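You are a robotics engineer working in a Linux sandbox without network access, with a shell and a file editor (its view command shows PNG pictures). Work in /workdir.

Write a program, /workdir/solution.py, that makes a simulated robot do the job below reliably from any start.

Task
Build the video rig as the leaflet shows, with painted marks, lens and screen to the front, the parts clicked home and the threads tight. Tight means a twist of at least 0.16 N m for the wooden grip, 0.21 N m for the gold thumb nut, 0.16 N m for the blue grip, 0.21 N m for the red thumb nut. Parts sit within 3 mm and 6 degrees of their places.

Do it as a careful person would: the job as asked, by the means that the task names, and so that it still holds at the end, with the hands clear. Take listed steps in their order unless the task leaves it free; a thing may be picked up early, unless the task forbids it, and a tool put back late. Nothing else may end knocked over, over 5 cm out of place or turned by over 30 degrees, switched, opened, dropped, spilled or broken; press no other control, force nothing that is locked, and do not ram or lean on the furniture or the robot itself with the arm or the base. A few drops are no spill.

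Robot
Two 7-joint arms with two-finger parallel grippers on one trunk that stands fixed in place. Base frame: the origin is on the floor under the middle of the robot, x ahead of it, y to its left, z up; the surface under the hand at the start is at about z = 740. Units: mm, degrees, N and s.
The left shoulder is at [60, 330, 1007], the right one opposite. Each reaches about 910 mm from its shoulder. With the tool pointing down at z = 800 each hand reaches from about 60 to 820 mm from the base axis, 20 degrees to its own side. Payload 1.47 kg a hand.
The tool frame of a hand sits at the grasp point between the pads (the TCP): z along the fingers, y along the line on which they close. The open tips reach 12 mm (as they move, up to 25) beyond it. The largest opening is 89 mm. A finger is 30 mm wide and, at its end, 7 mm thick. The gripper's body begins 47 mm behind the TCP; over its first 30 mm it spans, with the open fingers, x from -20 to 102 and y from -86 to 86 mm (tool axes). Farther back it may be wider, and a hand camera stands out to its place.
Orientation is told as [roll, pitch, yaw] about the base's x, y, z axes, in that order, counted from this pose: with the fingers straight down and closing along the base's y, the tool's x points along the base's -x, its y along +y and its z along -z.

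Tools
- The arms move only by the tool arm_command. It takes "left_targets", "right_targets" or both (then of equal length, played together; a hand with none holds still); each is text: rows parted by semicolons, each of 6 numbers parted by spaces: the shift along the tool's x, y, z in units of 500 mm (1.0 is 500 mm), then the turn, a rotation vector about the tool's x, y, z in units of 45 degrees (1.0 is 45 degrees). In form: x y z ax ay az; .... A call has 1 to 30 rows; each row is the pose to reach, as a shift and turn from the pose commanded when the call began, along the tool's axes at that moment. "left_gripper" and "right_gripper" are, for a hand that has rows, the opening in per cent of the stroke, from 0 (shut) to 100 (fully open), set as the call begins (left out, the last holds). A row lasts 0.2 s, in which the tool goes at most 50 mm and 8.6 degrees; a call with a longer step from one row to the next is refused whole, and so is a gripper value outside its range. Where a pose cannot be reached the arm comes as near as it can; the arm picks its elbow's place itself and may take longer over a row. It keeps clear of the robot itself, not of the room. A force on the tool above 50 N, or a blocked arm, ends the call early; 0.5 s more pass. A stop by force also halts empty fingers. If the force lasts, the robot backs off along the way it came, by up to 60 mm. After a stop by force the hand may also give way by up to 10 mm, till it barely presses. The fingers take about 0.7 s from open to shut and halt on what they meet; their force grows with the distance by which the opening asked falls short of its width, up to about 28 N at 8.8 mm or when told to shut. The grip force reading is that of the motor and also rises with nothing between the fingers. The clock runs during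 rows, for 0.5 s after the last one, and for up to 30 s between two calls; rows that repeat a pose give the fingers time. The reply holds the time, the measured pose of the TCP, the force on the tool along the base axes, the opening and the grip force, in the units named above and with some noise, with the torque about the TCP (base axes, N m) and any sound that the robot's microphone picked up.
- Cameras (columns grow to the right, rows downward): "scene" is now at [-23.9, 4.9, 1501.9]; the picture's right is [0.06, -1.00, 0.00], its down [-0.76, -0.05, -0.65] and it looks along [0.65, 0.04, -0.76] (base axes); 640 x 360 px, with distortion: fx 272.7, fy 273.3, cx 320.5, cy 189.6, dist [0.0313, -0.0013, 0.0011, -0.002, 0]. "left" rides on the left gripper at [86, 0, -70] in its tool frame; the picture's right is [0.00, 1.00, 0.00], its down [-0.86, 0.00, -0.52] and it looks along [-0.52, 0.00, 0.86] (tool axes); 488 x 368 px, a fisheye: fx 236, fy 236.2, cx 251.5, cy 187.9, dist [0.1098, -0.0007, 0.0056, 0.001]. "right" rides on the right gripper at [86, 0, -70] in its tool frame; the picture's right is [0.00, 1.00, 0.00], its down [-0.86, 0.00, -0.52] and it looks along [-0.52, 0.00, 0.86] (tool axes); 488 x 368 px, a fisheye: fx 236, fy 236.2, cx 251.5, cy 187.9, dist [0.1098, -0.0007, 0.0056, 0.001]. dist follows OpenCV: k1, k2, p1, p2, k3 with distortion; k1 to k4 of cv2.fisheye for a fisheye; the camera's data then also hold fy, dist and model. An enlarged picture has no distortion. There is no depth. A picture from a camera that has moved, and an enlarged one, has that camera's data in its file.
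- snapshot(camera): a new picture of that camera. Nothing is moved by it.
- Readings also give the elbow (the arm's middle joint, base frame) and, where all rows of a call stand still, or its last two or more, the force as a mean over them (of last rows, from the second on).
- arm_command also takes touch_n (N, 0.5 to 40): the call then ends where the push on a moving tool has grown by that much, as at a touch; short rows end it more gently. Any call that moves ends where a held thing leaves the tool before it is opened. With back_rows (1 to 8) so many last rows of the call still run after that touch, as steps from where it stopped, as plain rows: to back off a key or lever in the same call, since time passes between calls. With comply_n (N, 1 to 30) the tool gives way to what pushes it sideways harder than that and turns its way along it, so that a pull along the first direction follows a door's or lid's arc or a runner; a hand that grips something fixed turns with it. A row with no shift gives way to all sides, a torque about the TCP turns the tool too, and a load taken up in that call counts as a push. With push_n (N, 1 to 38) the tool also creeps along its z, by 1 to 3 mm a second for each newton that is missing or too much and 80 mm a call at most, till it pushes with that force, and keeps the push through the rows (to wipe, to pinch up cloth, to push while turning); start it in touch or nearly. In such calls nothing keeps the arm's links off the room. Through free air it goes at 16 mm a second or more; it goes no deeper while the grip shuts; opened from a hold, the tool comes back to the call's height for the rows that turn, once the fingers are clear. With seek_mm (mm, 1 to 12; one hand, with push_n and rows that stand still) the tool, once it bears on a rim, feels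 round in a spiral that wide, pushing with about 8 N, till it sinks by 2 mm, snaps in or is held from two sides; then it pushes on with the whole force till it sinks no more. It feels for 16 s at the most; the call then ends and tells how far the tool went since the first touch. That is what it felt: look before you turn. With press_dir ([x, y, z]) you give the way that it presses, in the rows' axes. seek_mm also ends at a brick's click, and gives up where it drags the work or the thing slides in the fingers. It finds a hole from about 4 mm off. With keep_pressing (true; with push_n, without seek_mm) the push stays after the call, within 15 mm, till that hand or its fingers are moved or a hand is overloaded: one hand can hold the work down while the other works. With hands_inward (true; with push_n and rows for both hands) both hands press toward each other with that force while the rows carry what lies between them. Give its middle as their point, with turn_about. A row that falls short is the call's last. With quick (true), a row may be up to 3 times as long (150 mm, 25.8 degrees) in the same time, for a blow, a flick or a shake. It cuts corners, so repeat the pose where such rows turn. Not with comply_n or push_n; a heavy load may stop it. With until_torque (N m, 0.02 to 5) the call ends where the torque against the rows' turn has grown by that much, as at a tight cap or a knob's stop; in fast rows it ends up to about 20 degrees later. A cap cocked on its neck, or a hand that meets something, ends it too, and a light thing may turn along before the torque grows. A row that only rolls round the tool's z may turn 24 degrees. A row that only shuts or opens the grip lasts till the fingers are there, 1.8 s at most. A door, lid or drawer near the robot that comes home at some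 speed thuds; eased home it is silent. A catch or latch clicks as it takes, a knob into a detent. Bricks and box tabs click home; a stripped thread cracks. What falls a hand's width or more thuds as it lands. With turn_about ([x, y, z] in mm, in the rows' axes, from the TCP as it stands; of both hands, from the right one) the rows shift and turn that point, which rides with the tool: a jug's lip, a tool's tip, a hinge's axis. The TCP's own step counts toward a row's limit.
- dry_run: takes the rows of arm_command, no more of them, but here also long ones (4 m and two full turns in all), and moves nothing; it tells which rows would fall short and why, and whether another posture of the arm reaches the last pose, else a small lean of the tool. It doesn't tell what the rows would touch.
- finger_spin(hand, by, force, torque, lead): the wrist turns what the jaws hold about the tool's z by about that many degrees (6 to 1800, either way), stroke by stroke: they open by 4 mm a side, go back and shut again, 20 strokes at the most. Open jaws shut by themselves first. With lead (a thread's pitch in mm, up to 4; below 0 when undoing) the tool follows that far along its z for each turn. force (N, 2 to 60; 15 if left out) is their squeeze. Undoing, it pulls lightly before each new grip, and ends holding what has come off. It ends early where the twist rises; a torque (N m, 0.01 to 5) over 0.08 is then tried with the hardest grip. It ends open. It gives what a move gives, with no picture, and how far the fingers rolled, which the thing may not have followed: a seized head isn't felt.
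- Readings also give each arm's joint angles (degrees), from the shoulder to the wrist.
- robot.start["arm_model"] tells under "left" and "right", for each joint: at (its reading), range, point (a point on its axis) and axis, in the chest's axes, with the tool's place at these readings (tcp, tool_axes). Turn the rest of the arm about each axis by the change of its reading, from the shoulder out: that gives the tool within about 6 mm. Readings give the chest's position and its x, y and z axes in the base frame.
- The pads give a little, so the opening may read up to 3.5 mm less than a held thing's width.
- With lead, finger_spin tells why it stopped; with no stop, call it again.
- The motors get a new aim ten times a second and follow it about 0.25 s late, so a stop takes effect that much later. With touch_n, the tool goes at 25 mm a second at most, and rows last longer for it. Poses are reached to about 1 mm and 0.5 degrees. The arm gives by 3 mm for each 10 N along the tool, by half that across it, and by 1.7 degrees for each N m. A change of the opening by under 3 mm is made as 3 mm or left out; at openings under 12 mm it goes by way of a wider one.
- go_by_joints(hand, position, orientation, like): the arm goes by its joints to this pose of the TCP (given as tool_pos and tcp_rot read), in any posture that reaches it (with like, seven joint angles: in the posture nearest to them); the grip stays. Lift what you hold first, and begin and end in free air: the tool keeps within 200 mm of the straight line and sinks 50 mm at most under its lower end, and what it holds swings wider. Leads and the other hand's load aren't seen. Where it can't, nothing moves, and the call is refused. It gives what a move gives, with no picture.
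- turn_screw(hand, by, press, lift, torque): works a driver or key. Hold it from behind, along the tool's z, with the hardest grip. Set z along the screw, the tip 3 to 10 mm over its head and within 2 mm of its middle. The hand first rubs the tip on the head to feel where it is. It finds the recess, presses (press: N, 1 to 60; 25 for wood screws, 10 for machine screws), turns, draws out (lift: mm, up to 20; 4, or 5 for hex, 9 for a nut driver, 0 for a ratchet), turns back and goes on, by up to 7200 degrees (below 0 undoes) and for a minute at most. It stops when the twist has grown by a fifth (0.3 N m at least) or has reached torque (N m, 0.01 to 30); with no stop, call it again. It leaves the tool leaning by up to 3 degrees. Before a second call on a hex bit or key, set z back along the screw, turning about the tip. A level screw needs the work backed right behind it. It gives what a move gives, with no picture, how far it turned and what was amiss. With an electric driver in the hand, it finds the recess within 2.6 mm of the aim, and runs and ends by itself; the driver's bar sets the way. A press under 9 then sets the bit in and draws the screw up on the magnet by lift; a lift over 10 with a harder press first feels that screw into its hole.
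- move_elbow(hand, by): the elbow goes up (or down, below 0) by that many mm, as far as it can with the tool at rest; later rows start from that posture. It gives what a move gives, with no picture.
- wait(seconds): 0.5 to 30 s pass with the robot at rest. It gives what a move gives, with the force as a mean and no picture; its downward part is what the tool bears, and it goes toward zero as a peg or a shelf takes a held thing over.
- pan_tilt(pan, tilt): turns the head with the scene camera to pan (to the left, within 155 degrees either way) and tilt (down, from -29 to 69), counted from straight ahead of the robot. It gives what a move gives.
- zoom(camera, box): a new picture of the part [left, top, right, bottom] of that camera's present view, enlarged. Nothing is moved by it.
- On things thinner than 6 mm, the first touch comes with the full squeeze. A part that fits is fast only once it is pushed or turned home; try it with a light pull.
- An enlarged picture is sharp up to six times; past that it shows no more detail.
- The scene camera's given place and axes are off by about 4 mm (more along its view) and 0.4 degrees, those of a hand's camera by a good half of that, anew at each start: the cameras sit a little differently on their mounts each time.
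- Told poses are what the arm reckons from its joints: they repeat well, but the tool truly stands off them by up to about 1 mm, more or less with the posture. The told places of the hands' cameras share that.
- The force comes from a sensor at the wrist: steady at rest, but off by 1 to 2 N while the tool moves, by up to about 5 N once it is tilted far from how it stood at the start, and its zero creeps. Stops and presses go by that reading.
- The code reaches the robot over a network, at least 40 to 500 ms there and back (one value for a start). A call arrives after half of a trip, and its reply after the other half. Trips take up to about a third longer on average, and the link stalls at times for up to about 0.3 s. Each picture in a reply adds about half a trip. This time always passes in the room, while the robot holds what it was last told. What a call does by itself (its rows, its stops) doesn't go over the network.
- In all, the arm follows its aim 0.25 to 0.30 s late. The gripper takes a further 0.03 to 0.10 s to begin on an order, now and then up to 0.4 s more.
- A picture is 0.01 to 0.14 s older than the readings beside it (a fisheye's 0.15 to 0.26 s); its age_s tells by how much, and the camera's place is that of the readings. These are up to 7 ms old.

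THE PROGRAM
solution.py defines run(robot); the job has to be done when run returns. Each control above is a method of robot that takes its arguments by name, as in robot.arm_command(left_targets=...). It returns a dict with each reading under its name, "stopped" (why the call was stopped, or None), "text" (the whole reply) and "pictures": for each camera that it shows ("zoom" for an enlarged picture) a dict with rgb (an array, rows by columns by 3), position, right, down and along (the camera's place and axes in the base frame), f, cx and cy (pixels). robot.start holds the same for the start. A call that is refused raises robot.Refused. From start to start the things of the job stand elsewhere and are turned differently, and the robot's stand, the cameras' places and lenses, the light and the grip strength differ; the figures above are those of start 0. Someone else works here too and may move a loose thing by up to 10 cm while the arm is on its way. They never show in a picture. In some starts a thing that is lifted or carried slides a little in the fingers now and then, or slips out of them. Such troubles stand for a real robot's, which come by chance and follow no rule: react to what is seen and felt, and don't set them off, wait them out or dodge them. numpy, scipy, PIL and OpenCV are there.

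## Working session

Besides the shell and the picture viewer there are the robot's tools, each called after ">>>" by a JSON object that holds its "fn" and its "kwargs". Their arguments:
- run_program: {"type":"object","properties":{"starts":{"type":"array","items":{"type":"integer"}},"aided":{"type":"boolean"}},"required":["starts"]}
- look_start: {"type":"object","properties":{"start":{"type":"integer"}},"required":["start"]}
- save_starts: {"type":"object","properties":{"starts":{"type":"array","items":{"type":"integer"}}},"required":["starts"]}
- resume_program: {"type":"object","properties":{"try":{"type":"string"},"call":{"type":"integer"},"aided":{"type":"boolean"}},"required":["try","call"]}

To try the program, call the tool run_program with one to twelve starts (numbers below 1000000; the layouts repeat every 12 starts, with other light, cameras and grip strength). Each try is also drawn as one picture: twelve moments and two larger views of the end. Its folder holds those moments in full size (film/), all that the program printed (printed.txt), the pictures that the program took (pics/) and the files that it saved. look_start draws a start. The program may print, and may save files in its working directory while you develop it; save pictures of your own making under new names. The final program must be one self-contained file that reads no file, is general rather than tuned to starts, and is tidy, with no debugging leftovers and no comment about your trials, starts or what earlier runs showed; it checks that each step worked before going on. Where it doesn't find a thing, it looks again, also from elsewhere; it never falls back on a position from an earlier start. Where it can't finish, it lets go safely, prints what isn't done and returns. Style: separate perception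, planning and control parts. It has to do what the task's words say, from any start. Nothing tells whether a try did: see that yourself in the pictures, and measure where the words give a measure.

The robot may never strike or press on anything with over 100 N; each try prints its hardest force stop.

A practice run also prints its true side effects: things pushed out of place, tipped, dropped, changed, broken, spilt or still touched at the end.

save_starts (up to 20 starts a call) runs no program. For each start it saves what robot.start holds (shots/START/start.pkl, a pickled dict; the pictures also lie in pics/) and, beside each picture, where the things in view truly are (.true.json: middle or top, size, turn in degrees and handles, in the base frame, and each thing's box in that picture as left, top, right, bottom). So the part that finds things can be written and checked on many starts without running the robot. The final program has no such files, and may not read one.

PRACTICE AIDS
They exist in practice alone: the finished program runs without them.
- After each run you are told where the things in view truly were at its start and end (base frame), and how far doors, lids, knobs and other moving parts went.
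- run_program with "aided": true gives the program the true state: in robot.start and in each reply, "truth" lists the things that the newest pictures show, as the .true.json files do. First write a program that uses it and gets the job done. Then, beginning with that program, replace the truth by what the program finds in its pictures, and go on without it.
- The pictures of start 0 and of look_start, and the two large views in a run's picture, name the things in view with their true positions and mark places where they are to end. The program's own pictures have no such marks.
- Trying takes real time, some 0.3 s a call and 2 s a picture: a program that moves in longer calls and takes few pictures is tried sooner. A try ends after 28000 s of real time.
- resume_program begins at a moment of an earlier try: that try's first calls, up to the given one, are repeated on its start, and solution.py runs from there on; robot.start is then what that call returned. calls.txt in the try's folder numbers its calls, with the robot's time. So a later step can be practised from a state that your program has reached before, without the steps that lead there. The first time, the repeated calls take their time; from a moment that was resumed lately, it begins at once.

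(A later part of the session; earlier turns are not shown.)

```bash
cd /workdir; cat src/e_finding.py
```

```text
# ======================================================================================================
# Perception: finding things
# ======================================================================================================

# Brightness, redness and blueness on a log scale; then how much brightness, saturation and hue vary.
COLOURS = {
    "mat": (-0.42, -0.33, -0.14, 0.3, 0.07, 0.05), "wood": (-0.02, 0.17, -0.32, 0.25, 0.07, 0.04),
    "red": (-1.05, 1.3, -0.24, 0.45, 0.33, 0.12), "orange": (-0.54, 0.54, -0.88, 0.35, 0.2, 0.08),
    "yellow": (-0.65, 0.27, -1.35, 0.4, 0.33, 0.09), "gold": (-0.45, 0.22, -1.08, 0.4, 0.25, 0.07),
    "purple": (-0.6, 0.31, 0.66, 0.35, 0.16, 0.07), "blue": (-0.65, -0.58, 0.52, 0.35, 0.15, 0.09),
    "teal": (-0.4, -0.85, 0.0, 0.35, 0.16, 0.06), "lime": (-0.38, -0.33, -0.97, 0.35, 0.25, 0.1),
    "brown": (-0.8, 0.31, -0.35, 0.33, 0.12, 0.05), "black": (-1.35, 0.0, -0.08, 0.35, 0.11, 0.11),
    "grey": (-0.68, -0.04, 0.02, 0.3, 0.05, 0.04), "metal": (-0.2, -0.03, 0.01, 0.45, 0.04, 0.04),
    "steel": (0.15, -0.04, 0.0, 0.33, 0.04, 0.04), "white": (0.08, -0.02, -0.06, 0.3, 0.04, 0.04),
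    "stand": (-0.3, 0.12, -0.33, 0.35, 0.07, 0.07), "screen": (-0.72, -0.22, 0.11, 0.3, 0.13, 0.05),
    "leds": (-0.07, 0.04, -0.29, 0.35, 0.2, 0.06),
}
TONE_AXES = np.array([[1 / 3, 1, 0], [1 / 3, -1, -1], [1 / 3, 0, 1]], np.float32)
DIRECTIONS = sphere(90)


class Evidence:
    """A picture's colours and edges, less what the known things in it account for."""

    def __init__(self, picture, ground=None, known=()):
        self.picture = picture
        self.tones = self._balanced(cv2.GaussianBlur(picture.rgb.astype(np.float32), (0, 0), 0.7), picture.free)
        self.maps = {None: np.zeros(picture.free.shape, np.int8)}
        mat, wood = self.distance("mat"), self.distance("wood")
        self.wooden, self.stands = wood < 12, np.zeros_like(picture.free)
        if ground is not None:
            on_mat = picture.outline([ground.mat(-2)])
            mat[~picture.outline([ground.mat(2)])], wood[on_mat] = 99, 99
            stands = on_mat & (self.distance("stand") < np.minimum(np.minimum(self.distance("brown"), mat), 8))
            self.stands = cv2.morphologyEx(stands.view(np.uint8), cv2.MORPH_OPEN, np.ones((3, 3))) > 0
            picture.free = picture.free & (cv2.dilate(self.stands.view(np.uint8), np.ones((5, 5))) == 0)
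        self.open = picture.free.copy()
        self.open[[0, -1]] = self.open[:, [0, -1]] = False
        self.novelty = np.minimum(np.minimum(mat, wood), 25).astype(np.float16)     # how unlike the ground
        for thing in known:
            self.claim(thing)

    @staticmethod
    def _balanced(rgb, free):
        """Takes exposure and colour cast out, going by the mat, the table and neutral things."""
        references = np.array([COLOURS[name][:3] for name in ("mat", "wood", "steel")])
        sample, gain = rgb[::7, ::7][free[::7, ::7]], np.full(3, 1 / 130)
        for spread in (0.2, 0.15, 0.1, 0.07):
            misses = (np.log(sample * gain + 0.07) @ TONE_AXES)[:, None] - references
            weights = np.exp(-0.5 * np.sum(misses[..., 1:] ** 2, -1) / spread ** 2)[..., None]
            weights = weights * [[1, 1, 1], [1, 1, 1], [0.02, 0.3, 0.3]]
            gain = gain / np.exp((weights * misses).sum((0, 1)) / (weights.sum((0, 1)) + 10) @ np.linalg.inv(TONE_AXES))
        return (np.log(rgb * gain.astype(np.float32) + 0.07) @ TONE_AXES).astype(np.float16)

    def distance(self, colour, where=..., tint=0.0):
        """The squared distance of pixels from a colour, in units of its spread; tint allows for coloured light."""
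        mean, spread = np.reshape(COLOURS[colour], (2, 3))
        a, b = unit(mean[1:])
        axes = np.array([[1, 0, 0], [0, a, -b], [0, b, a]]) / np.maximum(spread, tint)
        scaled = (self.tones[where] - np.float32(mean)) @ axes.astype(np.float32)
        return np.einsum("...i,...i", scaled, scaled)

    def likeness(self, colour):
        """From -100 to 100 for each pixel: is it of this colour, and not just the ground?"""
        if colour not in self.maps:
            novelty = self.novelty.astype(np.float32)
            least = np.clip(5 * novelty - 150, -100, -35)       # something else may just stand in front
            self.maps[colour] = np.clip(20 * (np.minimum(novelty, 13) - self.distance(colour)), least, 100).astype(np.int8)
        return self.maps[colour]

    @cached_property
    def edges(self):
        """The nearby edges of each pixel, as a complex number with twice their angle."""
        smooth = self.picture.smooth
        gx, gy = (cv2.Sobel(smooth, cv2.CV_32F, *order, scale=0.25) for order in ((1, 0), (0, 1)))
        doubled = np.dstack([(gy * gy - gx * gx).sum(2), -2 * (gx * gy).sum(2)])
        power = np.linalg.norm(doubled, axis=2)
        grain = cv2.erode(self.wooden.view(np.uint8), np.ones((5, 5)))
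        ridge = (power > 0.6 * cv2.dilate(power, np.ones((3, 3)))) & (grain == 0)
        doubled *= (ridge * np.clip((np.sqrt(power) - 0.25) / 0.7, 0, 1) / (power + 1e-6))[..., None]
        doubled = 2.2 * cv2.GaussianBlur(doubled, (0, 0), 1.8)
        return (doubled / np.maximum(np.linalg.norm(doubled, axis=2, keepdims=True), 1)).view(np.complex64)[..., 0]

    def claim(self, thing):
        """Closes the pixels that show this thing."""
        pixel, grain = self.picture.project(thing.middle)
        if self.picture.inside(pixel, -1.3 * thing.part.shape.radius / grain):
            where = self.picture.outline(thing.bodies, 1.0)
            colours = set(thing.part.shape.colours) - {None} | ({"metal", "black"} if thing.part is LEAFLET else set())
            where[where] = np.min([self.distance(colour, where) for colour in colours], 0) < 16
            self.open &= cv2.morphologyEx(where.view(np.uint8), cv2.MORPH_CLOSE, np.ones((5, 5))) == 0

    def count_as_ground(self, plate):
        """Takes the base plate's steel for one more colour of the ground, on which things may lie."""
        where = self.picture.outline(plate.bodies, 1.0)
        self.novelty[where] = np.minimum(self.novelty[where], self.distance("steel", where))
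        where = self.picture.outline(plate.bodies[1:], 1.0)
        self.open[where] &= self.distance("black", where) > 16

    def from_above(self, image, xs, ys, z):
        """An image of the picture's size, read at the points of a grid; zero outside."""
        pixels = self.picture.project(np.dstack([*np.meshgrid(xs, ys, indexing="ij"), np.broadcast_to(z, (len(xs), len(ys)))]))[0]
        return cv2.remap(image.astype(np.float32), pixels.astype(np.float32), None, cv2.INTER_LINEAR)


@dataclass
class Ground:
    """The table and the mat on it."""
    level: float
    centre: np.ndarray
    axes: np.ndarray
    half: np.ndarray

    def inside_mat(self, points):
        """How far inside the mat's edge the points are."""
        return (self.half - np.abs((points[..., :2] - self.centre) @ self.axes)).min(-1)

    def height(self, points, radius=0.0):
        """The least height within this radius of each point."""
        return self.level + MAT_THICKNESS * (self.inside_mat(points) > radius)

    def clearance(self, part, poses):
        """How far above the ground a part is in these poses."""
        points = apply(poses, feet(part))
        return (points[..., 2] - self.height(points)).min(-1)

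    def settled(self, part, poses):
        return shifted(poses, np.multiply.outer(-self.clearance(part, poses), Z))

    def mat(self, margin=0.0):
        flat = self.centre + np.array(list(itertools.product((-1, 1), repeat=2))) * (self.half + margin) @ self.axes.T
        return np.c_[flat, np.full(4, self.level + MAT_THICKNESS)]


class Relief(Ground):
    """The ground with the tops of things on it, given as points."""
    PITCH = 4.0

    def __init__(self, ground, points):
        super().__init__(ground.level, ground.centre, ground.axes, ground.half)
        self.origin = points[:, :2].min(0) - 1.5 * self.PITCH
        cells = ((points[:, :2] - self.origin) / self.PITCH).astype(int)
        self.tops = np.zeros(cells.max(0) + 2)
        np.maximum.at(self.tops, tuple(cells.T), points[:, 2])

    def height(self, points, radius=0.0):
        cells = np.clip((points[..., :2] - self.origin) / self.PITCH, 0, np.subtract(self.tops.shape, 1)).astype(int)
        return np.maximum(super().height(points, radius), self.tops[cells[..., 0], cells[..., 1]])


def find_ground(views, level):
    xs, ys = np.arange(250, 1050, 2.0), np.arange(-800, 800, 2.0)
    votes = sum(view.from_above(np.where(view.distance("mat") < 10, 1, -0.6) * view.open, xs, ys, level + MAT_THICKNESS)
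                for view in views)
    green = cv2.morphologyEx((votes > 0.3).view(np.uint8), cv2.MORPH_OPEN, np.ones((4, 4)))
    count, labels, stats, _ = cv2.connectedComponentsWithStats(cv2.dilate(green, np.ones((15, 15))))
    if count < 2:
        raise Trouble("the mat is not in view")
    i, j = np.nonzero(green * (labels == 1 + stats[1:, cv2.CC_STAT_AREA].argmax()))
    points = np.c_[xs[i], ys[j]]
    axes = rot(cv2.minAreaRect(points.astype(np.float32))[2] * Z)[:2, :2]
    low, high = np.percentile(points @ axes, [0.15, 99.85], axis=0)
    return Ground(level, axes @ (low + high) / 2, axes, (high - low) / 2 + 1)


@lru_cache(None)
def feet(part):
    shape = part.shape
    return np.vstack([shape.vertices[ConvexHull(shape.vertices).vertices][:64], thinned(shape.skin, 50)])


@lru_cache(None)
def looks(part):
    """For each direction of view: points on its faces and lines, their colours and directions, and their weights."""
    shape, table, count = part.shape, [], 72 if part.shape.radius < 100 else 160
    names = list(dict.fromkeys(shape.colours))
    for direction in DIRECTIONS:
        points, piece, area = shape.surface(frame_along(direction), shape.radius / 14, painted=True)
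        index, lengths = shape.visible_edges(shape.middle + (400 + shape.radius) * direction, 250)
        faces, lines = (np.random.default_rng(0).choice(n, count, replace=n < count) for n in (len(points), len(index)))
        along = shape.edge_along[index]
        lengths = lengths * np.linalg.norm(np.cross(along, direction), axis=1)
        table.append((np.vstack([points[faces], shape.edge_points[index][lines]]),
                      [names.index(shape.colours[i]) for i in piece[faces]], along[lines],
                      area * len(points) / count, lengths[lines] * len(index) / count))
    points, colours, along, areas, lengths = (np.array(column) for column in zip(*table))
    return points.astype(np.float32), names, colours, along.astype(np.float32), areas, lengths


def agreement(part, poses, views):
    """For each pose: the area (mm2) and the length of lines (mm) that agree with the views, and those in view."""
    points, names, colours, along, areas, lengths = looks(part)
    count, sums = colours.shape[1], np.zeros((4, len(poses)))
    for view in views:
        picture = view.picture
        pixel, grain = picture.project(apply(poses, part.shape.middle[None])[:, 0])
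        near = np.nonzero(picture.inside(pixel, -(part.shape.radius / grain)[:, None]))[0]
        if not len(near):
            continue
        local = (inv(picture.pose) @ poses[near]).astype(np.float32)
        middle = apply(local, part.shape.middle[None])[:, 0]
        k = np.argmin(np.einsum("nij,ni->nj", local[:, :3, :3], middle) @ DIRECTIONS.T, axis=1)
        q = apply(local, points[k])
        scale = picture.f / np.maximum(q[..., 2], 5)
        u, v = (np.clip(q[..., i] * scale + picture.centre[i] + 0.5, 0, picture.size[i] - 1).astype(int) for i in (0, 1))
        at = v * picture.size[0] + u
        shown = view.open.take(at)
        alike = np.zeros((len(near), count))
        for index, name in enumerate(names):
            own = colours[k] == index
            alike[own] = view.likeness(name).take(at[:, :count][own]) / 100
        flat = local[:, :2, :3] - (middle[:, :2] / middle[:, 2:])[..., None].astype(np.float32) * local[:, 2:3, :3]
        heading = np.ascontiguousarray(along[k] @ flat.swapaxes(1, 2)).view(np.complex64)[..., 0] + np.float32(1e-6)
        lined = (view.edges.take(at[:, count:]) * heading.conj() / heading).real
        faces = shown[:, :count] * areas[k, None] * np.not_equal(names, None)[colours[k]]
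        lines = shown[:, count:] * lengths[k]
        sums[:, near] += [(faces * alike).sum(1), (lines * lined).sum(1), faces.sum(1), lines.sum(1)]
    return sums


def nearest_face(part, poses):
    """The part's own direction that would point down if it lay as it can, and how far the poses lean from that."""
    downs = np.vstack([part.spins[:, :3, :3] @ down for down, _ in part.faces])
    leans = angle(-poses[..., 2, None, :3], downs)
    return downs[leans.argmin(-1)], leans.min(-1)


def merits(part, poses, views, ground):
    """How well poses explain the views, less a toll for floating, sinking and leaning."""
    area, length, _, lines = agreement(part, poses, views)
    merit = area / (0.2 * part.shape.radius + 2)
    merit += np.abs(merit) * (np.clip(length / (lines + 1), 0, 1) - 0.6) + length - 0.1 * lines
    lift = ground.clearance(part, poses)
    toll = np.minimum(0.02 * np.maximum(lift, -3 * lift - 3), 0.2 + 0.004 * np.abs(lift))
    toll += np.minimum(0.006 * nearest_face(part, poses)[1], 0.15) + 0.05 * (poses[:, 2, 2] < 0.9)
    return merit - np.abs(merit) * toll


def likely_places(part, views, ground, height, region, count):
    """The middles of the patches of the part's colours, supposing that they are this high above the ground."""
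    xs, ys = (np.arange(low, high, 4.0) for low, high in region)
    colours, uses = np.unique(looks(part)[2], return_counts=True)
    names = [looks(part)[1][c] for c in colours[uses > 0.15 * uses.sum()]]
    z = np.maximum(ground.height(np.dstack(np.meshgrid(xs, ys, indexing="ij"))), ground.level + MAT_THICKNESS) + height
    votes, cover = 0, 0.5
    for view in views:
        alike = np.max([view.likeness(name) for name in names], 0).clip(0) * view.open
        votes, cover = votes + view.from_above(alike, xs, ys, z), cover + view.from_above(view.open, xs, ys, z)
    blur = max(np.median(part.shape.high - part.shape.low), min(part.shape.radius, 60)) / 12
    votes = (votes / cover) ** 1.5
    votes = cv2.GaussianBlur(votes, (0, 0), blur) - 0.8 * cv2.GaussianBlur(votes, (0, 0), 2.5 * blur)
    i, j = np.nonzero((votes == cv2.dilate(votes, np.ones((7, 7)))) & (votes > max(8, 0.12 * votes.max())))
    return [(xs[i[k]], ys[j[k]], 0) for k in np.argsort(-votes[i, j])[:count]]


def tried_poses(part, views, ground, place, down, scatter):
    """(merit, pose) pairs from trying a way to lie at every turn, round a place."""
    shape, count = part.shape, 12 * int(16 + 0.4 * part.shape.radius)
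    R = rot(np.outer(np.arange(count) * 360 / count, Z)) @ rot(aligning(down, -Z))
    anchors = shape.middle + np.random.default_rng(0).normal(0, 1.5 + scatter * (shape.high - shape.low), (count, 3))
    poses = ground.settled(part, pose(place - np.einsum("nij,nj->ni", R, anchors), R))
    merit = merits(part, poses, views, ground).reshape(12, -1)
    return list(zip(merit.max(1), poses.reshape(12, -1, 4, 4)[np.arange(12), merit.argmax(1)]))


def rough_poses(part, views, ground, region):
    """The same for every way to lie and every likely place in the region."""
    shape, places, rated = part.shape, {}, []
    for down, _ in part.faces:
        height = 12 * round(((shape.vertices - shape.middle) @ down).max() / 12)
        if height not in places:
            places[height] = likely_places(part, views, ground, height, region, 6)
        for place in places[height]:
            rated += tried_poses(part, views, ground, place, down, 0.12)
    return rated


def grid_poses(part, views, ground, region, step, yaws):
    """(merit, pose) pairs from trying an upright thing all over a region."""
    grid = np.array(list(itertools.product(*(np.arange(low, high + 1, step) for low, high in region), [0], yaws)))
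    poses = ground.settled(part, pose(grid[:, :3], rot(np.outer(grid[:, 3], Z))))
    merit = merits(part, poses, views, ground)
    return [(merit[i], poses[i]) for i in np.argsort(-merit)[:200]]


def polished(part, rated, views, ground, seeds=30, keep=4):
    """The few poses that explain the views best, bred from the rated ones."""
    random, shape, brood = np.random.default_rng(0), part.shape, 36
    reach = min(1, 60 / shape.radius)
    scale = np.r_[1.5 + 0.04 * (shape.high - shape.low), reach * np.array([0, 0, 8] if part.fixed else [7, 7, 8])]
    best = distinct(part, rated, seeds, 22)

    def moved(parents, steps):
        parents = np.broadcast_to(parents, steps.shape[:-1] + (4, 4)).reshape(-1, 4, 4)
        steps = steps.reshape(-1, 6)
        poses = turned(parents @ pose(steps[:, :3]), steps[:, 3:], apply(parents, shape.middle[None])[:, 0])
        lift = ground.clearance(part, poses)
        poses = shifted(poses, np.outer(np.where(part.fixed | (lift < 3), -lift, -1), Z))
        return poses, merits(part, poses, views, ground)

    for size in (1, 1, 0.8, 0.7, 0.6, 0.45, 0.35, 0.25) if best else ():
        parents = np.array([T for _, T in best])
        steps = random.normal(0, size, (len(best), brood, 6)) * scale
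        steps[:, ::3, 3:5] = 0
        poses, merit = moved(parents[:, None], steps)
        order = np.argsort(-merit.reshape(-1, brood), axis=1)
        blends, blend_merit = moved(parents, np.take_along_axis(steps, order[:, :5, None], 1).mean(1))
        first = order[:, 0] + brood * np.arange(len(best))
        families = zip(best, zip(merit[first], poses[first]), zip(blend_merit, blends))
        best = distinct(part, [max(family, key=lambda pair: pair[0]) for family in families], int(keep + 0.7 * seeds * size ** 2), 15)
    return [T for merit, T in best[:keep] if merit > 0.6 * best[0][0]]


def distinct(part, rated, most, degrees):
    """The best of (merit, pose) pairs, leaving out those that lie near a better one."""
    kept, centred = [], pose(part.shape.middle)
    for merit, T in sorted(rated, key=lambda pair: -pair[0]):
        if kept:
            apart, turn = gap(np.array([K for _, K in kept])[:, None] @ part.spins @ centred, T @ centred)
            if ((apart < 4 + 0.15 * part.shape.radius) & (turn < degrees)).any():
                continue
        kept.append((merit, T))
        if len(kept) == most:
            break
    return kept


def mark_shown(thing, views, others=()):
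    """From -1 to 1: do the views show the part's mark where this pose has it? 0 if none of them would."""
    part = thing.part
    if part.mark is None:
        return 0.0
    limits, colour, share = part.mark
    grid = np.array(list(itertools.product(*(np.linspace(a[0], a[-1], 12 if len(a) > 1 else 1) for a in limits))))
    body = max(set(part.shape.colours) - {None, colour}, key=part.shape.colours.count)
    total, weight = 0.0, 0.5
    for T, view in itertools.product(thing.pose @ part.spins, views):
        picture, points, normal = view.picture, apply(T, grid), T[:3, :3] @ part.mark_normal
        slant = angle(picture.eye - points[0], normal)
        seen = picture.shows(points) & (slant < 70)
        seen[seen] = unhidden(points[seen] + 0.3 * normal, picture.eye, [thing, *others])
        if seen.mean() > 0.3:
            pixels, grain = picture.project(points[seen])
            where = tuple(np.round(pixels).astype(int).T[::-1])
            if colour:
                found = np.mean(view.distance(colour, where, 0.15) < view.distance(body, where, 0.15))
            else:
                tones = view.tones[where].astype(float)
                found = np.mean(np.linalg.norm(tones - np.median(tones, 0), axis=1) > 0.22)
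            trust = seen.mean() * np.cos(np.radians(slant)) / grain.mean()
            total, weight = total + trust * np.clip(3 * found / share - 1, -1, 1), weight + trust
    return total / weight


def refine(thing, pictures, ground, others, spread=1.0, reaches=(3, 2, 1.3, 0.8)):
    """Fits a loose thing to the pictures; if it then lies about flat on even ground, it is made to lie flat."""
    part = thing.part
    turn = spread * min(8, 300 / part.shape.radius)
    guess = Guess([thing], [4 * spread, 4 * spread, 2.5 * spread, turn, turn, turn])
    if not part.fixed:
        fit_edges([guess], pictures, others, reaches)
    down, leaning = nearest_face(part, guess.pose)
    flat = ground.settled(part, turned(guess.pose, aligning(guess.pose[:3, :3] @ down, -Z), guess.things[0].middle))
    under = apply(flat, feet(part))
    even = np.ptp(ground.height(under)) < 0.7
    if part.fixed or even and np.abs(under - apply(guess.pose, feet(part)))[:, 2].max() < 2.2 and leaning < 5:
        guess = Guess([Thing(part, flat)], [3 * spread, 3 * spread, 0.5, 0.2, 0.2, turn])
        fit_edges([guess], pictures, others, reaches if part.fixed else reaches[-2:])
    return guess


@dataclass(eq=False)
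class Sighting:
    thing: Thing
    merit: float
    quality: float      # near 1 if colours and lines agree throughout
    area: float         # how much of its colours was in view


def overlaps(thing, others):
    """Whether a thing would take up the room of another."""
    points = thinned(thing.skin, 150)
    return any(np.mean(other.part.shape.distance(apply(inv(other.pose), points)) < -2) > 0.1 for other in others
               if np.linalg.norm(other.middle - thing.middle) < other.part.shape.radius + thing.part.shape.radius)


def showing(thing, views):
    return [view for view in views if view.picture.shows(thinned(thing.skin, 20)).any()]


def sighting_at(part, T, views, ground, known, spread=1.5):
    """The sighting that a fit from this pose leads to, or None if that is no good."""
    views = showing(Thing(part, T), views)
    guess = refine(Thing(part, T), [view.picture for view in views], ground, known, spread, (5, 4, 3, 2, 1.3, 0.8))
    area, _, faces, _ = agreement(part, guess.pose[None], views)[:, 0]
    quality = 0.6 * guess.support + 0.4 * area / max(faces, 1.0)
    if quality < 0.35 or overlaps(guess.things[0], known):
        return None
    merit = merits(part, guess.pose[None], views, ground)[0] + guess.seen * (guess.support - 0.4)
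    return Sighting(guess.things[0], merit + 0.15 * abs(merit) * mark_shown(guess.things[0], views, known), quality, area)


def best_sighting(part, poses, views, ground, known):
    return max(filter(None, (sighting_at(part, T, views, ground, known) for T in poses)), key=lambda s: s.merit, default=None)


def find(part, views, ground, known, region):
    """The best sighting of a loose part in the region, or None."""
    return best_sighting(part, polished(part, rough_poses(part, views, ground, region), views, ground), views, ground, known)


def reconsider(thing, views, ground, known, favour=1.0):
    """The best sighting of a part where this one lies, among all the ways in which it could lie there."""
    part, views = thing.part, showing(thing, views)
    rated = [pair for down in [down for down, _ in part.faces] + list(sphere(12))
             for pair in tried_poses(part, views, ground, thing.middle, down, 0.04)]
    best = best_sighting(part, polished(part, rated, views, ground, 70, 6), views, ground, known)
    kept = sighting_at(part, thing.pose, views, ground, known)
    if kept and (best is None or favour * kept.merit > best.merit):
        best = kept
    if best and part.lookalikes:
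        poses = best.thing.pose @ part.lookalikes
        poses = shifted(poses, np.outer(ground.clearance(part, best.thing.pose) - ground.clearance(part, poses), Z))
        other = best_sighting(part, poses[np.argsort(-merits(part, poses, views, ground))[:3]], views, ground, known)
        if other and other.merit > best.merit * (favour if best is kept else 1):
            best = other
    return best


def find_upright(part, views, ground, known, region):
    """The same for a big thing that stands upright and faces the robot."""
    rated = grid_poses(part, views, ground, region, 14, range(-30, 31, 10))
    return best_sighting(part, polished(part, rated, views, ground), views, ground, known)


def find_all(parts, views, ground, known, region):
    """Finds several parts, the surest first, so that none is mistaken for another one of its colour."""
    found, sightings, fresh = [], dict.fromkeys(parts), set()
    while sightings:
        best = max(filter(None, sightings.values()), key=lambda s: s.quality + 0.15 * np.log(max(s.merit, 1)), default=None)
        doubtful = [part for part in sightings if part not in fresh]
        if best is not None:
            area, _, faces, _ = agreement(best.thing.part, best.thing.pose[None], views)[:, 0]
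            changed = abs(area - best.area) > 0.1 * faces or best.quality < 0.55
            doubtful = [part for part in doubtful if part is best.thing.part and changed]
        for part in doubtful:
            sightings[part] = find(part, views, ground, [*known, *found], region)
        fresh.update(doubtful)
        if doubtful:
            continue
        if best is None:
            break
        del sightings[best.thing.part]
        fresh.clear()
        best = reconsider(best.thing, views, ground, [*known, *found]) or best
        best.thing.pictures = tuple(view.picture for view in showing(best.thing, views))
        found.append(best.thing)
        for view in views:
            view.claim(best.thing)
    return found


def find_clutter(views, ground, known, region, pitch=3.0):
    """Points on the stands, and on any unknown thing: where no view shows the ground and some show something else."""
    xs, ys = (np.arange(low, high, pitch) for low, high in region)
    grid = np.dstack(np.meshgrid(xs, ys, indexing="ij"))
    floor, stands, strangers, points = ground.height(grid), True, True, []
    for height in (5, 10, 15, 23, 33, 45, 59, 75):
        counts = 0
        for view in views:
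            layers = np.dstack([view.open & (view.novelty <= 16), view.open & (view.novelty > 16), view.stands])
            on_table, on_mat = (view.from_above(layers, xs, ys, ground.level + height + extra) for extra in (0, MAT_THICKNESS))
            counts = counts + (np.where((floor > ground.level)[..., None], on_mat, on_table) > 0.6)
        bare, strange, wooden = np.moveaxis(counts, 2, 0)
        stands = stands & (bare == 0) & (wooden > 0) & (height < 16) & (ground.inside_mat(grid) > 3)
        stands &= cv2.blur(stands.astype(np.float32), (3, 3)) > 0.3
        strangers = strangers & (bare == 0) & (strange > 1)
        strangers = cv2.morphologyEx(strangers.view(np.uint8), cv2.MORPH_OPEN, np.ones((5, 5))) > 0
        points.append(np.c_[grid[stands | strangers], floor[stands | strangers] + height])
    points = np.vstack(points)
    for thing in known:
        points = points[thing.part.shape.distance(apply(inv(thing.pose), points)) > 3]
    return points


def around(point, radius):
    return (point[0] - radius, point[0] + radius), (point[1] - radius, point[1] + radius)


def plate_in(picture, ground, rough):
    """The base plate's pose as this one picture has it, or None."""
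    guesses = []
    rated = grid_poses(PLATE, [Evidence(picture)], ground, around(rough.pose[:3, 3], 24), 2, rotvec(rough.pose[:3, :3])[2:])
    for _, T in distinct(PLATE, rated, 1, 10) + rated[10:50:20]:
        guesses.append(Guess([Thing(PLATE, T)], [8, 8, 8, 0.7, 0.7, 2]))
        fit_edges(guesses[-1:], [picture], reaches=(6, 5, 4, 3, 2, 1.3, 1, 0.8), sway=0.01)
    best = max(guesses, key=lambda guess: guess.support * guess.seen)
    return best.pose if best.support > 0.6 and best.seen > 900 else None


def calibrate(sightings, level):
    """From (picture, plate pose in it) pairs: the plate's pose, and how each camera really sits on its mount."""
    cameras = ("scene",) + HANDS
    first = sightings[-1][1]

    def unpack(x):
        plate = pose((*(first[:2, 3] + x[:2]), level + MAT_THICKNESS + x[2]), rot(x[3] * Z))
        return plate, {c: pose(m[:3], rot(m[3:])) for c, m in zip(cameras, x[4:].reshape(3, 6))}

    def misses(x):
        plate, mounts = unpack(x)
        result = [x / [50, 50, 1.2, 200, 4, 4, 8, 0.4, 0.4, 0.4, *[2.5, 2.5, 5, 0.25, 0.25, 0.25] * 2]]
        for picture, seen in sightings:
            a, b = inv(picture.pose) @ seen, inv(picture.told @ mounts[picture.camera]) @ plate
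            ray = unit(a[:3, 3])
            miss = np.r_[(a - b)[:3, 3] @ frame_along(ray), rotvec(a[:3, :3] @ b[:3, :3].T) @ frame_along(ray)]
            result.append(miss / ([0.2, 0.2, 2, 0.25, 0.25, 0.05] if picture.camera == "scene" else [0.4, 0.4, 0.6, 0.15, 0.15, 0.12]))
        return np.concatenate(result)

    start = np.r_[0, 0, 0, rotvec(first[:3, :3])[2], np.zeros(18)]
    return unpack(least_squares(misses, start, loss="soft_l1", f_scale=2).x)
```

```bash
cd /workdir; cat src/d_perception.py; sed -n 95,270p src/a_common.py
```

```text
# ======================================================================================================
# Perception: pictures, and fitting models to their edges
# ======================================================================================================

def corners(boxes):
    """The eight corners of each box."""
    pick = np.array(list(itertools.product((0, 1), repeat=3)))
    return boxes[:, pick, np.arange(3)]


class Picture:
    """An enlarged picture, with the convex bodies of the robot that may stand in its way."""

    def __init__(self, shot, camera, mount, robot_bodies):
        axes = Rotation.from_matrix(np.c_[shot["right"], shot["down"], shot["along"]]).as_matrix()
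        self.camera, self.rgb, self.f, self.centre = camera, shot["rgb"], shot["f"], np.array([shot["cx"], shot["cy"]])
        self.size = np.array(self.rgb.shape[1::-1])
        self.told = pose(shot["position"], axes)
        self.pose = self.told @ mount
        self.free = ~self.outline(robot_bodies, 1.5)

    @property
    def eye(self):
        return self.pose[:3, 3]

    def project(self, points):
        """The pixel of each point, and the size of a pixel there."""
        q = (points - self.eye) @ self.pose[:3, :3]
        depth = np.maximum(q[..., 2], 5.0)
        return q[..., :2] / depth[..., None] * self.f + self.centre, depth / self.f

    def inside(self, pixels, border=0):
        return ((pixels >= border) & (pixels <= self.size - 1 - border)).all(-1)

    def shows(self, points, border=3):
        pixels = self.project(points)[0]
        at = np.clip(np.round(pixels), 0, self.size - 1).astype(int)
        return self.inside(pixels, border) & self.free[at[..., 1], at[..., 0]]

    def outline(self, bodies, margin=0.0):
        """The mask of convex bodies given by their corners."""
        mask = np.zeros(self.rgb.shape[:2], np.uint8)
        for points in bodies:
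            pixels, grain = self.project(points)
            if grain.max() * self.f > 10:
                hull = cv2.convexHull(np.round(np.clip(pixels, -2e4, 2e4)).astype(np.int32))
                cv2.fillConvexPoly(mask, hull, 1)
                cv2.polylines(mask, [hull], True, 1, int(min(2 * margin / grain.mean(), 20)) + 1)
        return mask > 0

    @cached_property
    def smooth(self):
        return cv2.GaussianBlur(np.sqrt(self.rgb.astype(np.float32)), (0, 0), 0.8)

    def nearest_edges(self, pixels, normals, reach):
        """The offset along each normal to the likeliest edge within reach, and that edge's strength (0 to 1)."""
        steps = np.arange(-reach - 2, reach + 3, dtype=float)
        tangents = normals[:, ::-1] * [-1, 1]
        profile = 0
        for aside in (-1.5, 0, 1.5):
            grid = (pixels[:, None] + steps[:, None] * normals[:, None] + aside * tangents[:, None]).astype(np.float32)
            profile = profile + cv2.remap(self.smooth, grid, None, cv2.INTER_LINEAR, borderMode=cv2.BORDER_REPLICATE) / 3
        slope = np.linalg.norm(profile[:, 2:] - profile[:, :-2], axis=2)
        steps, middle = steps[2:-2], slope[:, 1:-1]
        peaks = (middle >= slope[:, 2:]) & (middle > slope[:, :-2])
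        merit = peaks * np.minimum(middle, 1.5) * np.exp(-0.5 * (steps / (0.6 * reach)) ** 2)
        i, j = np.arange(len(pixels)), merit.argmax(1)
        a, b, c = slope[i, j], slope[i, j + 1], slope[i, j + 2]
        offsets = steps[j] + np.clip(0.5 * (a - c) / np.minimum(a - 2 * b + c, -1e-6), -1, 1)
        return offsets, np.clip((b - 0.2) / 0.5, 0, 1) * (merit.max(1) > 0)


@dataclass(eq=False)
class Thing:
    part: Part
    pose: np.ndarray
    pictures: tuple = ()        # those taken of it since it last moved

    @property
    def middle(self):
        return apply(self.pose, self.part.shape.middle)

    @property
    def skin(self):
        return apply(self.pose, self.part.shape.skin)

    @property
    def bodies(self):
        shape = self.part.shape
        return [apply(self.pose, v) for v, _ in shape.pieces[:shape.solids]]

    def hides(self, points, eye):
        back = inv(self.pose)
        return self.part.shape.hides(apply(back, points), apply(back, eye))


def unhidden(points, eye, things):
    seen = np.ones(len(points), bool)
    if len(points):
        middle = points.mean(0)
        ray, spread = unit(eye - middle), np.linalg.norm(points - middle, axis=1).max()
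        for thing in things:
            offset, room = thing.middle - middle, spread + thing.part.shape.radius
            if offset @ ray > -room and np.linalg.norm(np.cross(offset, ray)) < room:
                seen[seen] = ~thing.hides(points[seen], eye)
    return seen


class Guess:
    """Things that move as one, with how far off they may be: three shifts and three turns in the given frame."""

    def __init__(self, things, spread, frame=None):
        self.things = [Thing(thing.part, thing.pose) for thing in things]
        self.spread = np.array(spread, float)
        self.frame = pose(things[0].middle) if frame is None else frame
        self.moved = np.zeros(6)
        self.doubt = self.spread        # what is left of the spread after a fit
        self.support = 0.0              # the share of its lines that the pictures show
        self.seen = 0.0                 # the length of its lines that were in view

    @property
    def pose(self):
        return self.things[0].pose

    def motion(self, steps):
        return self.frame @ pose(steps[..., :3], rot(steps[..., 3:])) @ inv(self.frame)

    def move(self, step):
        self.moved = self.moved + step
        for thing in self.things:
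            thing.pose = self.motion(step) @ thing.pose


def levers(frame, points, normals):
    """How far shifts and turns of a frame move points along normals."""
    return np.c_[normals @ frame[:3, :3], np.radians(np.cross(points - frame[:3, 3], normals)) @ frame[:3, :3]]


def model_lines(thing, picture, others):
    """The points, directions and lengths of the lines that a thing should show in a picture."""
    shape = thing.part.shape
    pixel, grain = picture.project(thing.middle)
    if not picture.inside(pixel, -1.3 * shape.radius / grain):
        return np.zeros((0, 3)), np.zeros((0, 3)), np.zeros(0)
    index, lengths = shape.visible_edges(apply(inv(thing.pose), picture.eye), 900 if shape.radius > 100 else 400)
    points, along = apply(thing.pose, shape.edge_points[index]), shape.edge_along[index] @ thing.pose[:3, :3].T
    keep = picture.shows(points)
    keep[keep] = unhidden(points[keep], picture.eye, others)
    lengths = lengths * np.linalg.norm(np.cross(unit(points - picture.eye), along), axis=1)
    return points[keep], along[keep], lengths[keep]


def fit_edges(guesses, pictures, others=(), reaches=(3, 2, 1.3, 0.8), sway=1.0):
    """Moves the guesses till their lines lie on the pictures' edges; each picture may be a little off, too."""
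    sways = [0.6 if p.camera == "scene" else 0.15 + np.linalg.norm(p.eye - guesses[0].frame[:3, 3]) / 600 for p in pictures]
    spread = np.concatenate([g.spread for g in guesses] + [sway * np.repeat(sways, 2)])
    total = np.concatenate([g.moved for g in guesses] + [np.zeros(2 * len(pictures))])
    things = [thing for guess in guesses for thing in guess.things]
    lines = {}
    for turn, reach in enumerate(reaches):
        found = []
        for (g, guess), (p, picture) in itertools.product(enumerate(guesses), enumerate(pictures)):
            for thing in guess.things:
                if turn % 2 == 0:
                    points, along, length = model_lines(thing, picture, [t for t in things if t is not thing] + list(others))
                    lines[thing, p] = apply(inv(thing.pose), points), along @ thing.pose[:3, :3], length
                points, along, length = lines[thing, p]
                if not len(points):
                    continue
                points, along = apply(thing.pose, points), along @ thing.pose[:3, :3].T
                normals = unit(np.cross(points - picture.eye, along))
                flat = normals @ picture.pose[:3, :2]
                pixels, grain = picture.project(points)
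                own_sway = 6 * len(guesses) + 2 * p + np.arange(2)
                offsets, strength = picture.nearest_edges(pixels + total[own_sway] / grain[:, None], unit(flat),
                                                          max(2, int(np.ceil(reach / grain.mean()))))
                row = np.zeros((len(points), len(spread)))
                row[:, 6 * g:6 * g + 6], row[:, own_sway] = levers(guess.frame, points, normals), flat
                found.append((row, offsets * grain * np.linalg.norm(flat, axis=1), grain, length, strength, np.full(len(row), g)))
        if not found:
            return
        rows, misses, grains, lengths, strengths, owners = map(np.concatenate, zip(*found))
        weights, step = strengths * lengths / 10 / (0.22 + 0.25 * grains) ** 2, np.zeros(len(spread))
        for _ in range(6):
            robust = weights / (1 + ((misses - rows @ step) / np.maximum(0.35 * reach, 0.4 * grains)) ** 2)
            normal = (rows.T * robust) @ rows + np.diag(spread ** -2.0)
            step = np.linalg.solve(normal, rows.T @ (robust * misses) - total / spread ** 2)
        total += step
        doubt = np.sqrt(np.diag(np.linalg.inv(normal)))
        close = np.abs(misses - rows @ step) < 0.4 + 0.5 * grains
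        for g, guess in enumerate(guesses):
            guess.move(step[6 * g:6 * g + 6])
            guess.doubt, guess.seen = doubt[6 * g:6 * g + 6], lengths[owners == g].sum()
            guess.support = (lengths * strengths * close)[owners == g].sum() / max(guess.seen, 1e-6)
def between(A, B, shares):
    shares = np.asarray(shares, float)[:, None]
    return pose(A[:3, 3] + shares * (B[:3, 3] - A[:3, 3]), A[:3, :3] @ rot(shares * rotvec(A[:3, :3].T @ B[:3, :3])))


def frame_along(direction):
    """A rotation whose z is the direction."""
    return rot(aligning(Z, direction))


def sphere(count):
    """Evenly spread directions."""
    k = np.arange(count) + 0.5
    z, a = 1 - 2 * k / count, k * np.pi * (3 - 5 ** 0.5)
    return np.c_[np.sqrt(1 - z * z) * np.cos(a), np.sqrt(1 - z * z) * np.sin(a), z]


def thinned(items, count):
    return items[np.linspace(0, len(items) - 1, count).astype(int)]


def box(xs, ys, zs, colour):
    return [(np.array(list(itertools.product(xs, ys, zs)), float), colour)]


def span(size, middle=0.0):
    return middle - size / 2, middle + size / 2


def barrel(axis, middle, rings, colour, sides=24):
    """A convex body of revolution; rings are (place along the axis, radius)."""
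    a = np.arange(sides) * 2 * np.pi / sides
    points = [np.insert(np.c_[np.cos(a), np.sin(a)] * r + middle, axis, s, axis=1) for s, r in rings]
    return [(np.vstack(points), colour)]


def socket(xs, ys, zs, hole_x, hole_y, chamfer, colour):
    """Four walls round a rectangular hole with a chamfered mouth."""
    walls = []
    corners = [(0, 0), (0, 1), (1, 1), (1, 0)]
    for pair in zip(corners, corners[1:] + corners[:1]):
        points = []
        for i, j in pair:
            wide = hole_x[i] + chamfer * (2 * i - 1), hole_y[j] + chamfer * (2 * j - 1)
            points += [(xs[i], ys[j], zs[0]), (xs[i], ys[j], zs[1]), (*wide, zs[1]),
                       (hole_x[i], hole_y[j], zs[1] - chamfer), (hole_x[i], hole_y[j], zs[0])]
        walls.append((np.array(points, float), colour))
    return walls


class Shape:
    """A union of convex pieces. A flat piece is a painted patch; the colour None stands for any."""

    def __init__(self, pieces):
        flat = [np.linalg.svd(v - v.mean(0), compute_uv=False)[2] < 1e-6 for v, _ in pieces]
        self.pieces = [pieces[i] for i in np.argsort(flat, kind="stable")]
        self.solids = len(pieces) - sum(flat)
        self.colours = [c for _, c in self.pieces]
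        self.vertices = np.vstack([v for v, _ in self.pieces[:self.solids]])
        self.low, self.high = self.vertices.min(0), self.vertices.max(0)
        self.middle = (self.low + self.high) / 2
        self.radius = np.linalg.norm(self.vertices - self.middle, axis=1).max()
        planes, edges = [], []
        for index, (v, _) in enumerate(self.pieces):
            own_planes, own_edges = self._hull(v) if index < self.solids else self._patch(v)
            planes.append(own_planes)
            edges += [(v[a], v[b], index, m, n) for a, b, m, n in own_edges]
        self.planes = np.vstack(planes).astype(np.float32)
        self.starts = np.cumsum([0] + [len(p) for p in planes])
        self._sample_edges(edges, max(1.2, self.radius / 80))

    @staticmethod
    def _hull(v):
        hull = ConvexHull(v)
        normals = hull.equations[:, :3]
        edges = []
        for i, j in zip(*np.nonzero(hull.neighbors > np.arange(len(normals))[:, None])):
            other = hull.neighbors[i, j]
            if normals[i] @ normals[other] < 0.9995:
                edges.append((*np.delete(hull.simplices[i], j), normals[i], normals[other]))
        return hull.equations[np.unique(hull.equations.round(3) + 0.0, axis=0, return_index=True)[1]], edges

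    @staticmethod
    def _patch(v):
        axes = np.linalg.svd(v - v.mean(0))[2]
        hull = ConvexHull(v @ axes[:2].T)
        level = v[0] @ axes[2]
        planes = np.vstack([np.c_[hull.equations[:, :2] @ axes[:2], hull.equations[:, 2]],
                            [*axes[2], -level - 0.1], [*-axes[2], level - 0.1]])
        return planes, [(a, b, axes[2], -axes[2]) for a, b in hull.simplices]

    def _sample_edges(self, edges, pitch):
        """Keeps points on the creases, on the borders of colours and on the facets of round faces."""
        a, b, piece, m, n = (np.array(column) for column in zip(*edges))
        length = np.linalg.norm(b - a, axis=1)
        counts = np.maximum(1, np.round(length / pitch)).astype(int)
        k = np.repeat(np.arange(len(a)), counts)
        share = np.concatenate([(np.arange(c) + 0.5) / c for c in counts])
        points, along, piece, m, n = a[k] + share[:, None] * (b - a)[k], unit(b - a)[k], piece[k], m[k], n[k]
        across = np.cross(along, m)
        inside = np.array([self.depths(points + 0.25 * (np.cos(t) * m + np.sin(t) * across)) < 1e-3
                           for t in (np.arange(16) + 0.5) * np.pi / 8])
        filled = inside.any(2).sum(0)
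        colours = np.array([str(c) for c in self.colours])
        two_tone = (inside.any(0) & (colours[:self.solids] != colours[piece][:, None])).any(1)
        crease = np.sum(m * n, 1) < 0.85
        sharp = crease & ((np.abs(filled - 8) > 1) | two_tone) | (piece >= self.solids)
        keep = (filled < 15) & (sharp | ~crease & (filled <= 8))
        self.edge_points, self.edge_along, self.edge_length = points[keep], along[keep], (length / counts)[k][keep]
        self.edge_faces, self.edge_sharp = np.stack([m, n], 1)[keep], sharp[keep]

    def depths(self, points):
        """How far each point is outside each solid piece (a lower bound; negative inside)."""
        planes = self.planes[:self.starts[self.solids]]
        heights = np.asarray(points, np.float32) @ planes[:, :3].T + planes[:, 3]
        return np.maximum.reduceat(heights, self.starts[:self.solids], axis=1)

    def distance(self, points):
        return self.depths(points).min(1)

    def cast(self, origins, directions, painted=False):
        """Where each ray enters each piece; inf if it misses."""
        count = len(self.pieces) if painted else self.solids
        planes, starts = self.planes[:self.starts[count]], self.starts[:count]
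        heights = np.atleast_2d(origins).astype(np.float32) @ planes[:, :3].T + planes[:, 3]
        slopes = np.atleast_2d(directions).astype(np.float32) @ planes[:, :3].T
        slopes[slopes == 0] = 1e-9
        t = -heights / slopes
        entry = np.maximum.reduceat(np.where(slopes < 0, t, np.float32(-np.inf)), starts, axis=1)
        leave = np.minimum.reduceat(np.where(slopes > 0, t, np.float32(np.inf)), starts, axis=1)
        return np.where((entry < leave) & (leave > 0), entry, np.inf)

    def scan(self, R, pitch, painted=False):
        """A depth map, seen against the z of R: its two scales, the heights (nan if empty), the pieces hit."""
        corners = self.vertices @ R
        low, high = corners.min(0), corners.max(0)
        us, vs = (np.linspace(a + 0.2, b - 0.2, int((b - a) / pitch) + 2) for a, b in zip(low[:2], high[:2]))
        origins = np.array(list(itertools.product(us, vs, [high[2] + 1]))) @ R.T
        entry = np.vstack([self.cast(chunk, -R[:, 2], painted) for chunk in np.array_split(origins, len(origins) // 2000 + 1)])
        heights = np.where(np.isfinite(entry.min(1)), high[2] + 1 - entry.min(1), np.nan)
        return us, vs, heights.reshape(len(us), -1), entry.argmin(1).reshape(len(us), -1)

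    def surface(self, R, pitch, painted=False):
        """The points seen against the z of R, the piece of each and the area that each stands for."""
        us, vs, heights, piece = self.scan(R, pitch, painted)
        i, j = np.nonzero(np.isfinite(heights))
        area = (us[-1] - us[0]) * (vs[-1] - vs[0]) / heights.size
        return np.c_[us[i], vs[j], heights[i, j]] @ R.T, piece[i, j], area

    @cached_property
    def skin(self):
        """Points all over the outside, for checking clearances."""
        sides = [self.surface(frame_along(d), 3.5)[0] for d in (X, -X, Y, -Y, Z, -Z)]
        points = np.vstack([self.vertices, self.edge_points[self.edge_sharp][::2]] + sides)
        return points[np.sort(np.unique(np.floor(points / 1.5), axis=0, return_index=True)[1])]

    def hides(self, points, eye):
        """Which points this shape hides from the eye."""
        rays = unit(eye - points)
        offset = self.middle - points
        ahead = np.sum(offset * rays, 1)
        near = (np.sum(offset ** 2, 1) - ahead ** 2 < self.radius ** 2) & (ahead > -self.radius)
        hidden = np.zeros(len(points), bool)
        if near.any():
            entry = self.cast(points[near] + 0.6 * rays[near], rays[near]).min(1)
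            hidden[near] = entry < np.linalg.norm(eye - points[near], axis=1)
        return hidden

    def visible_edges(self, eye, most=500):
        """Indices of edge samples that make a line in a picture from the eye, and the length of each."""
        facing = np.einsum("nkj,nj->nk", self.edge_faces, eye - self.edge_points) > 0
        index = np.nonzero(np.where(self.edge_sharp, facing.any(1), facing[:, 0] != facing[:, 1]))[0]
        step = len(index) // most + 1
        index = index[::step]
        index = index[~self.hides(self.edge_points[index] + 0.1 * self.edge_faces[index].sum(1), eye)]
        return index, self.edge_length[index] * step
```

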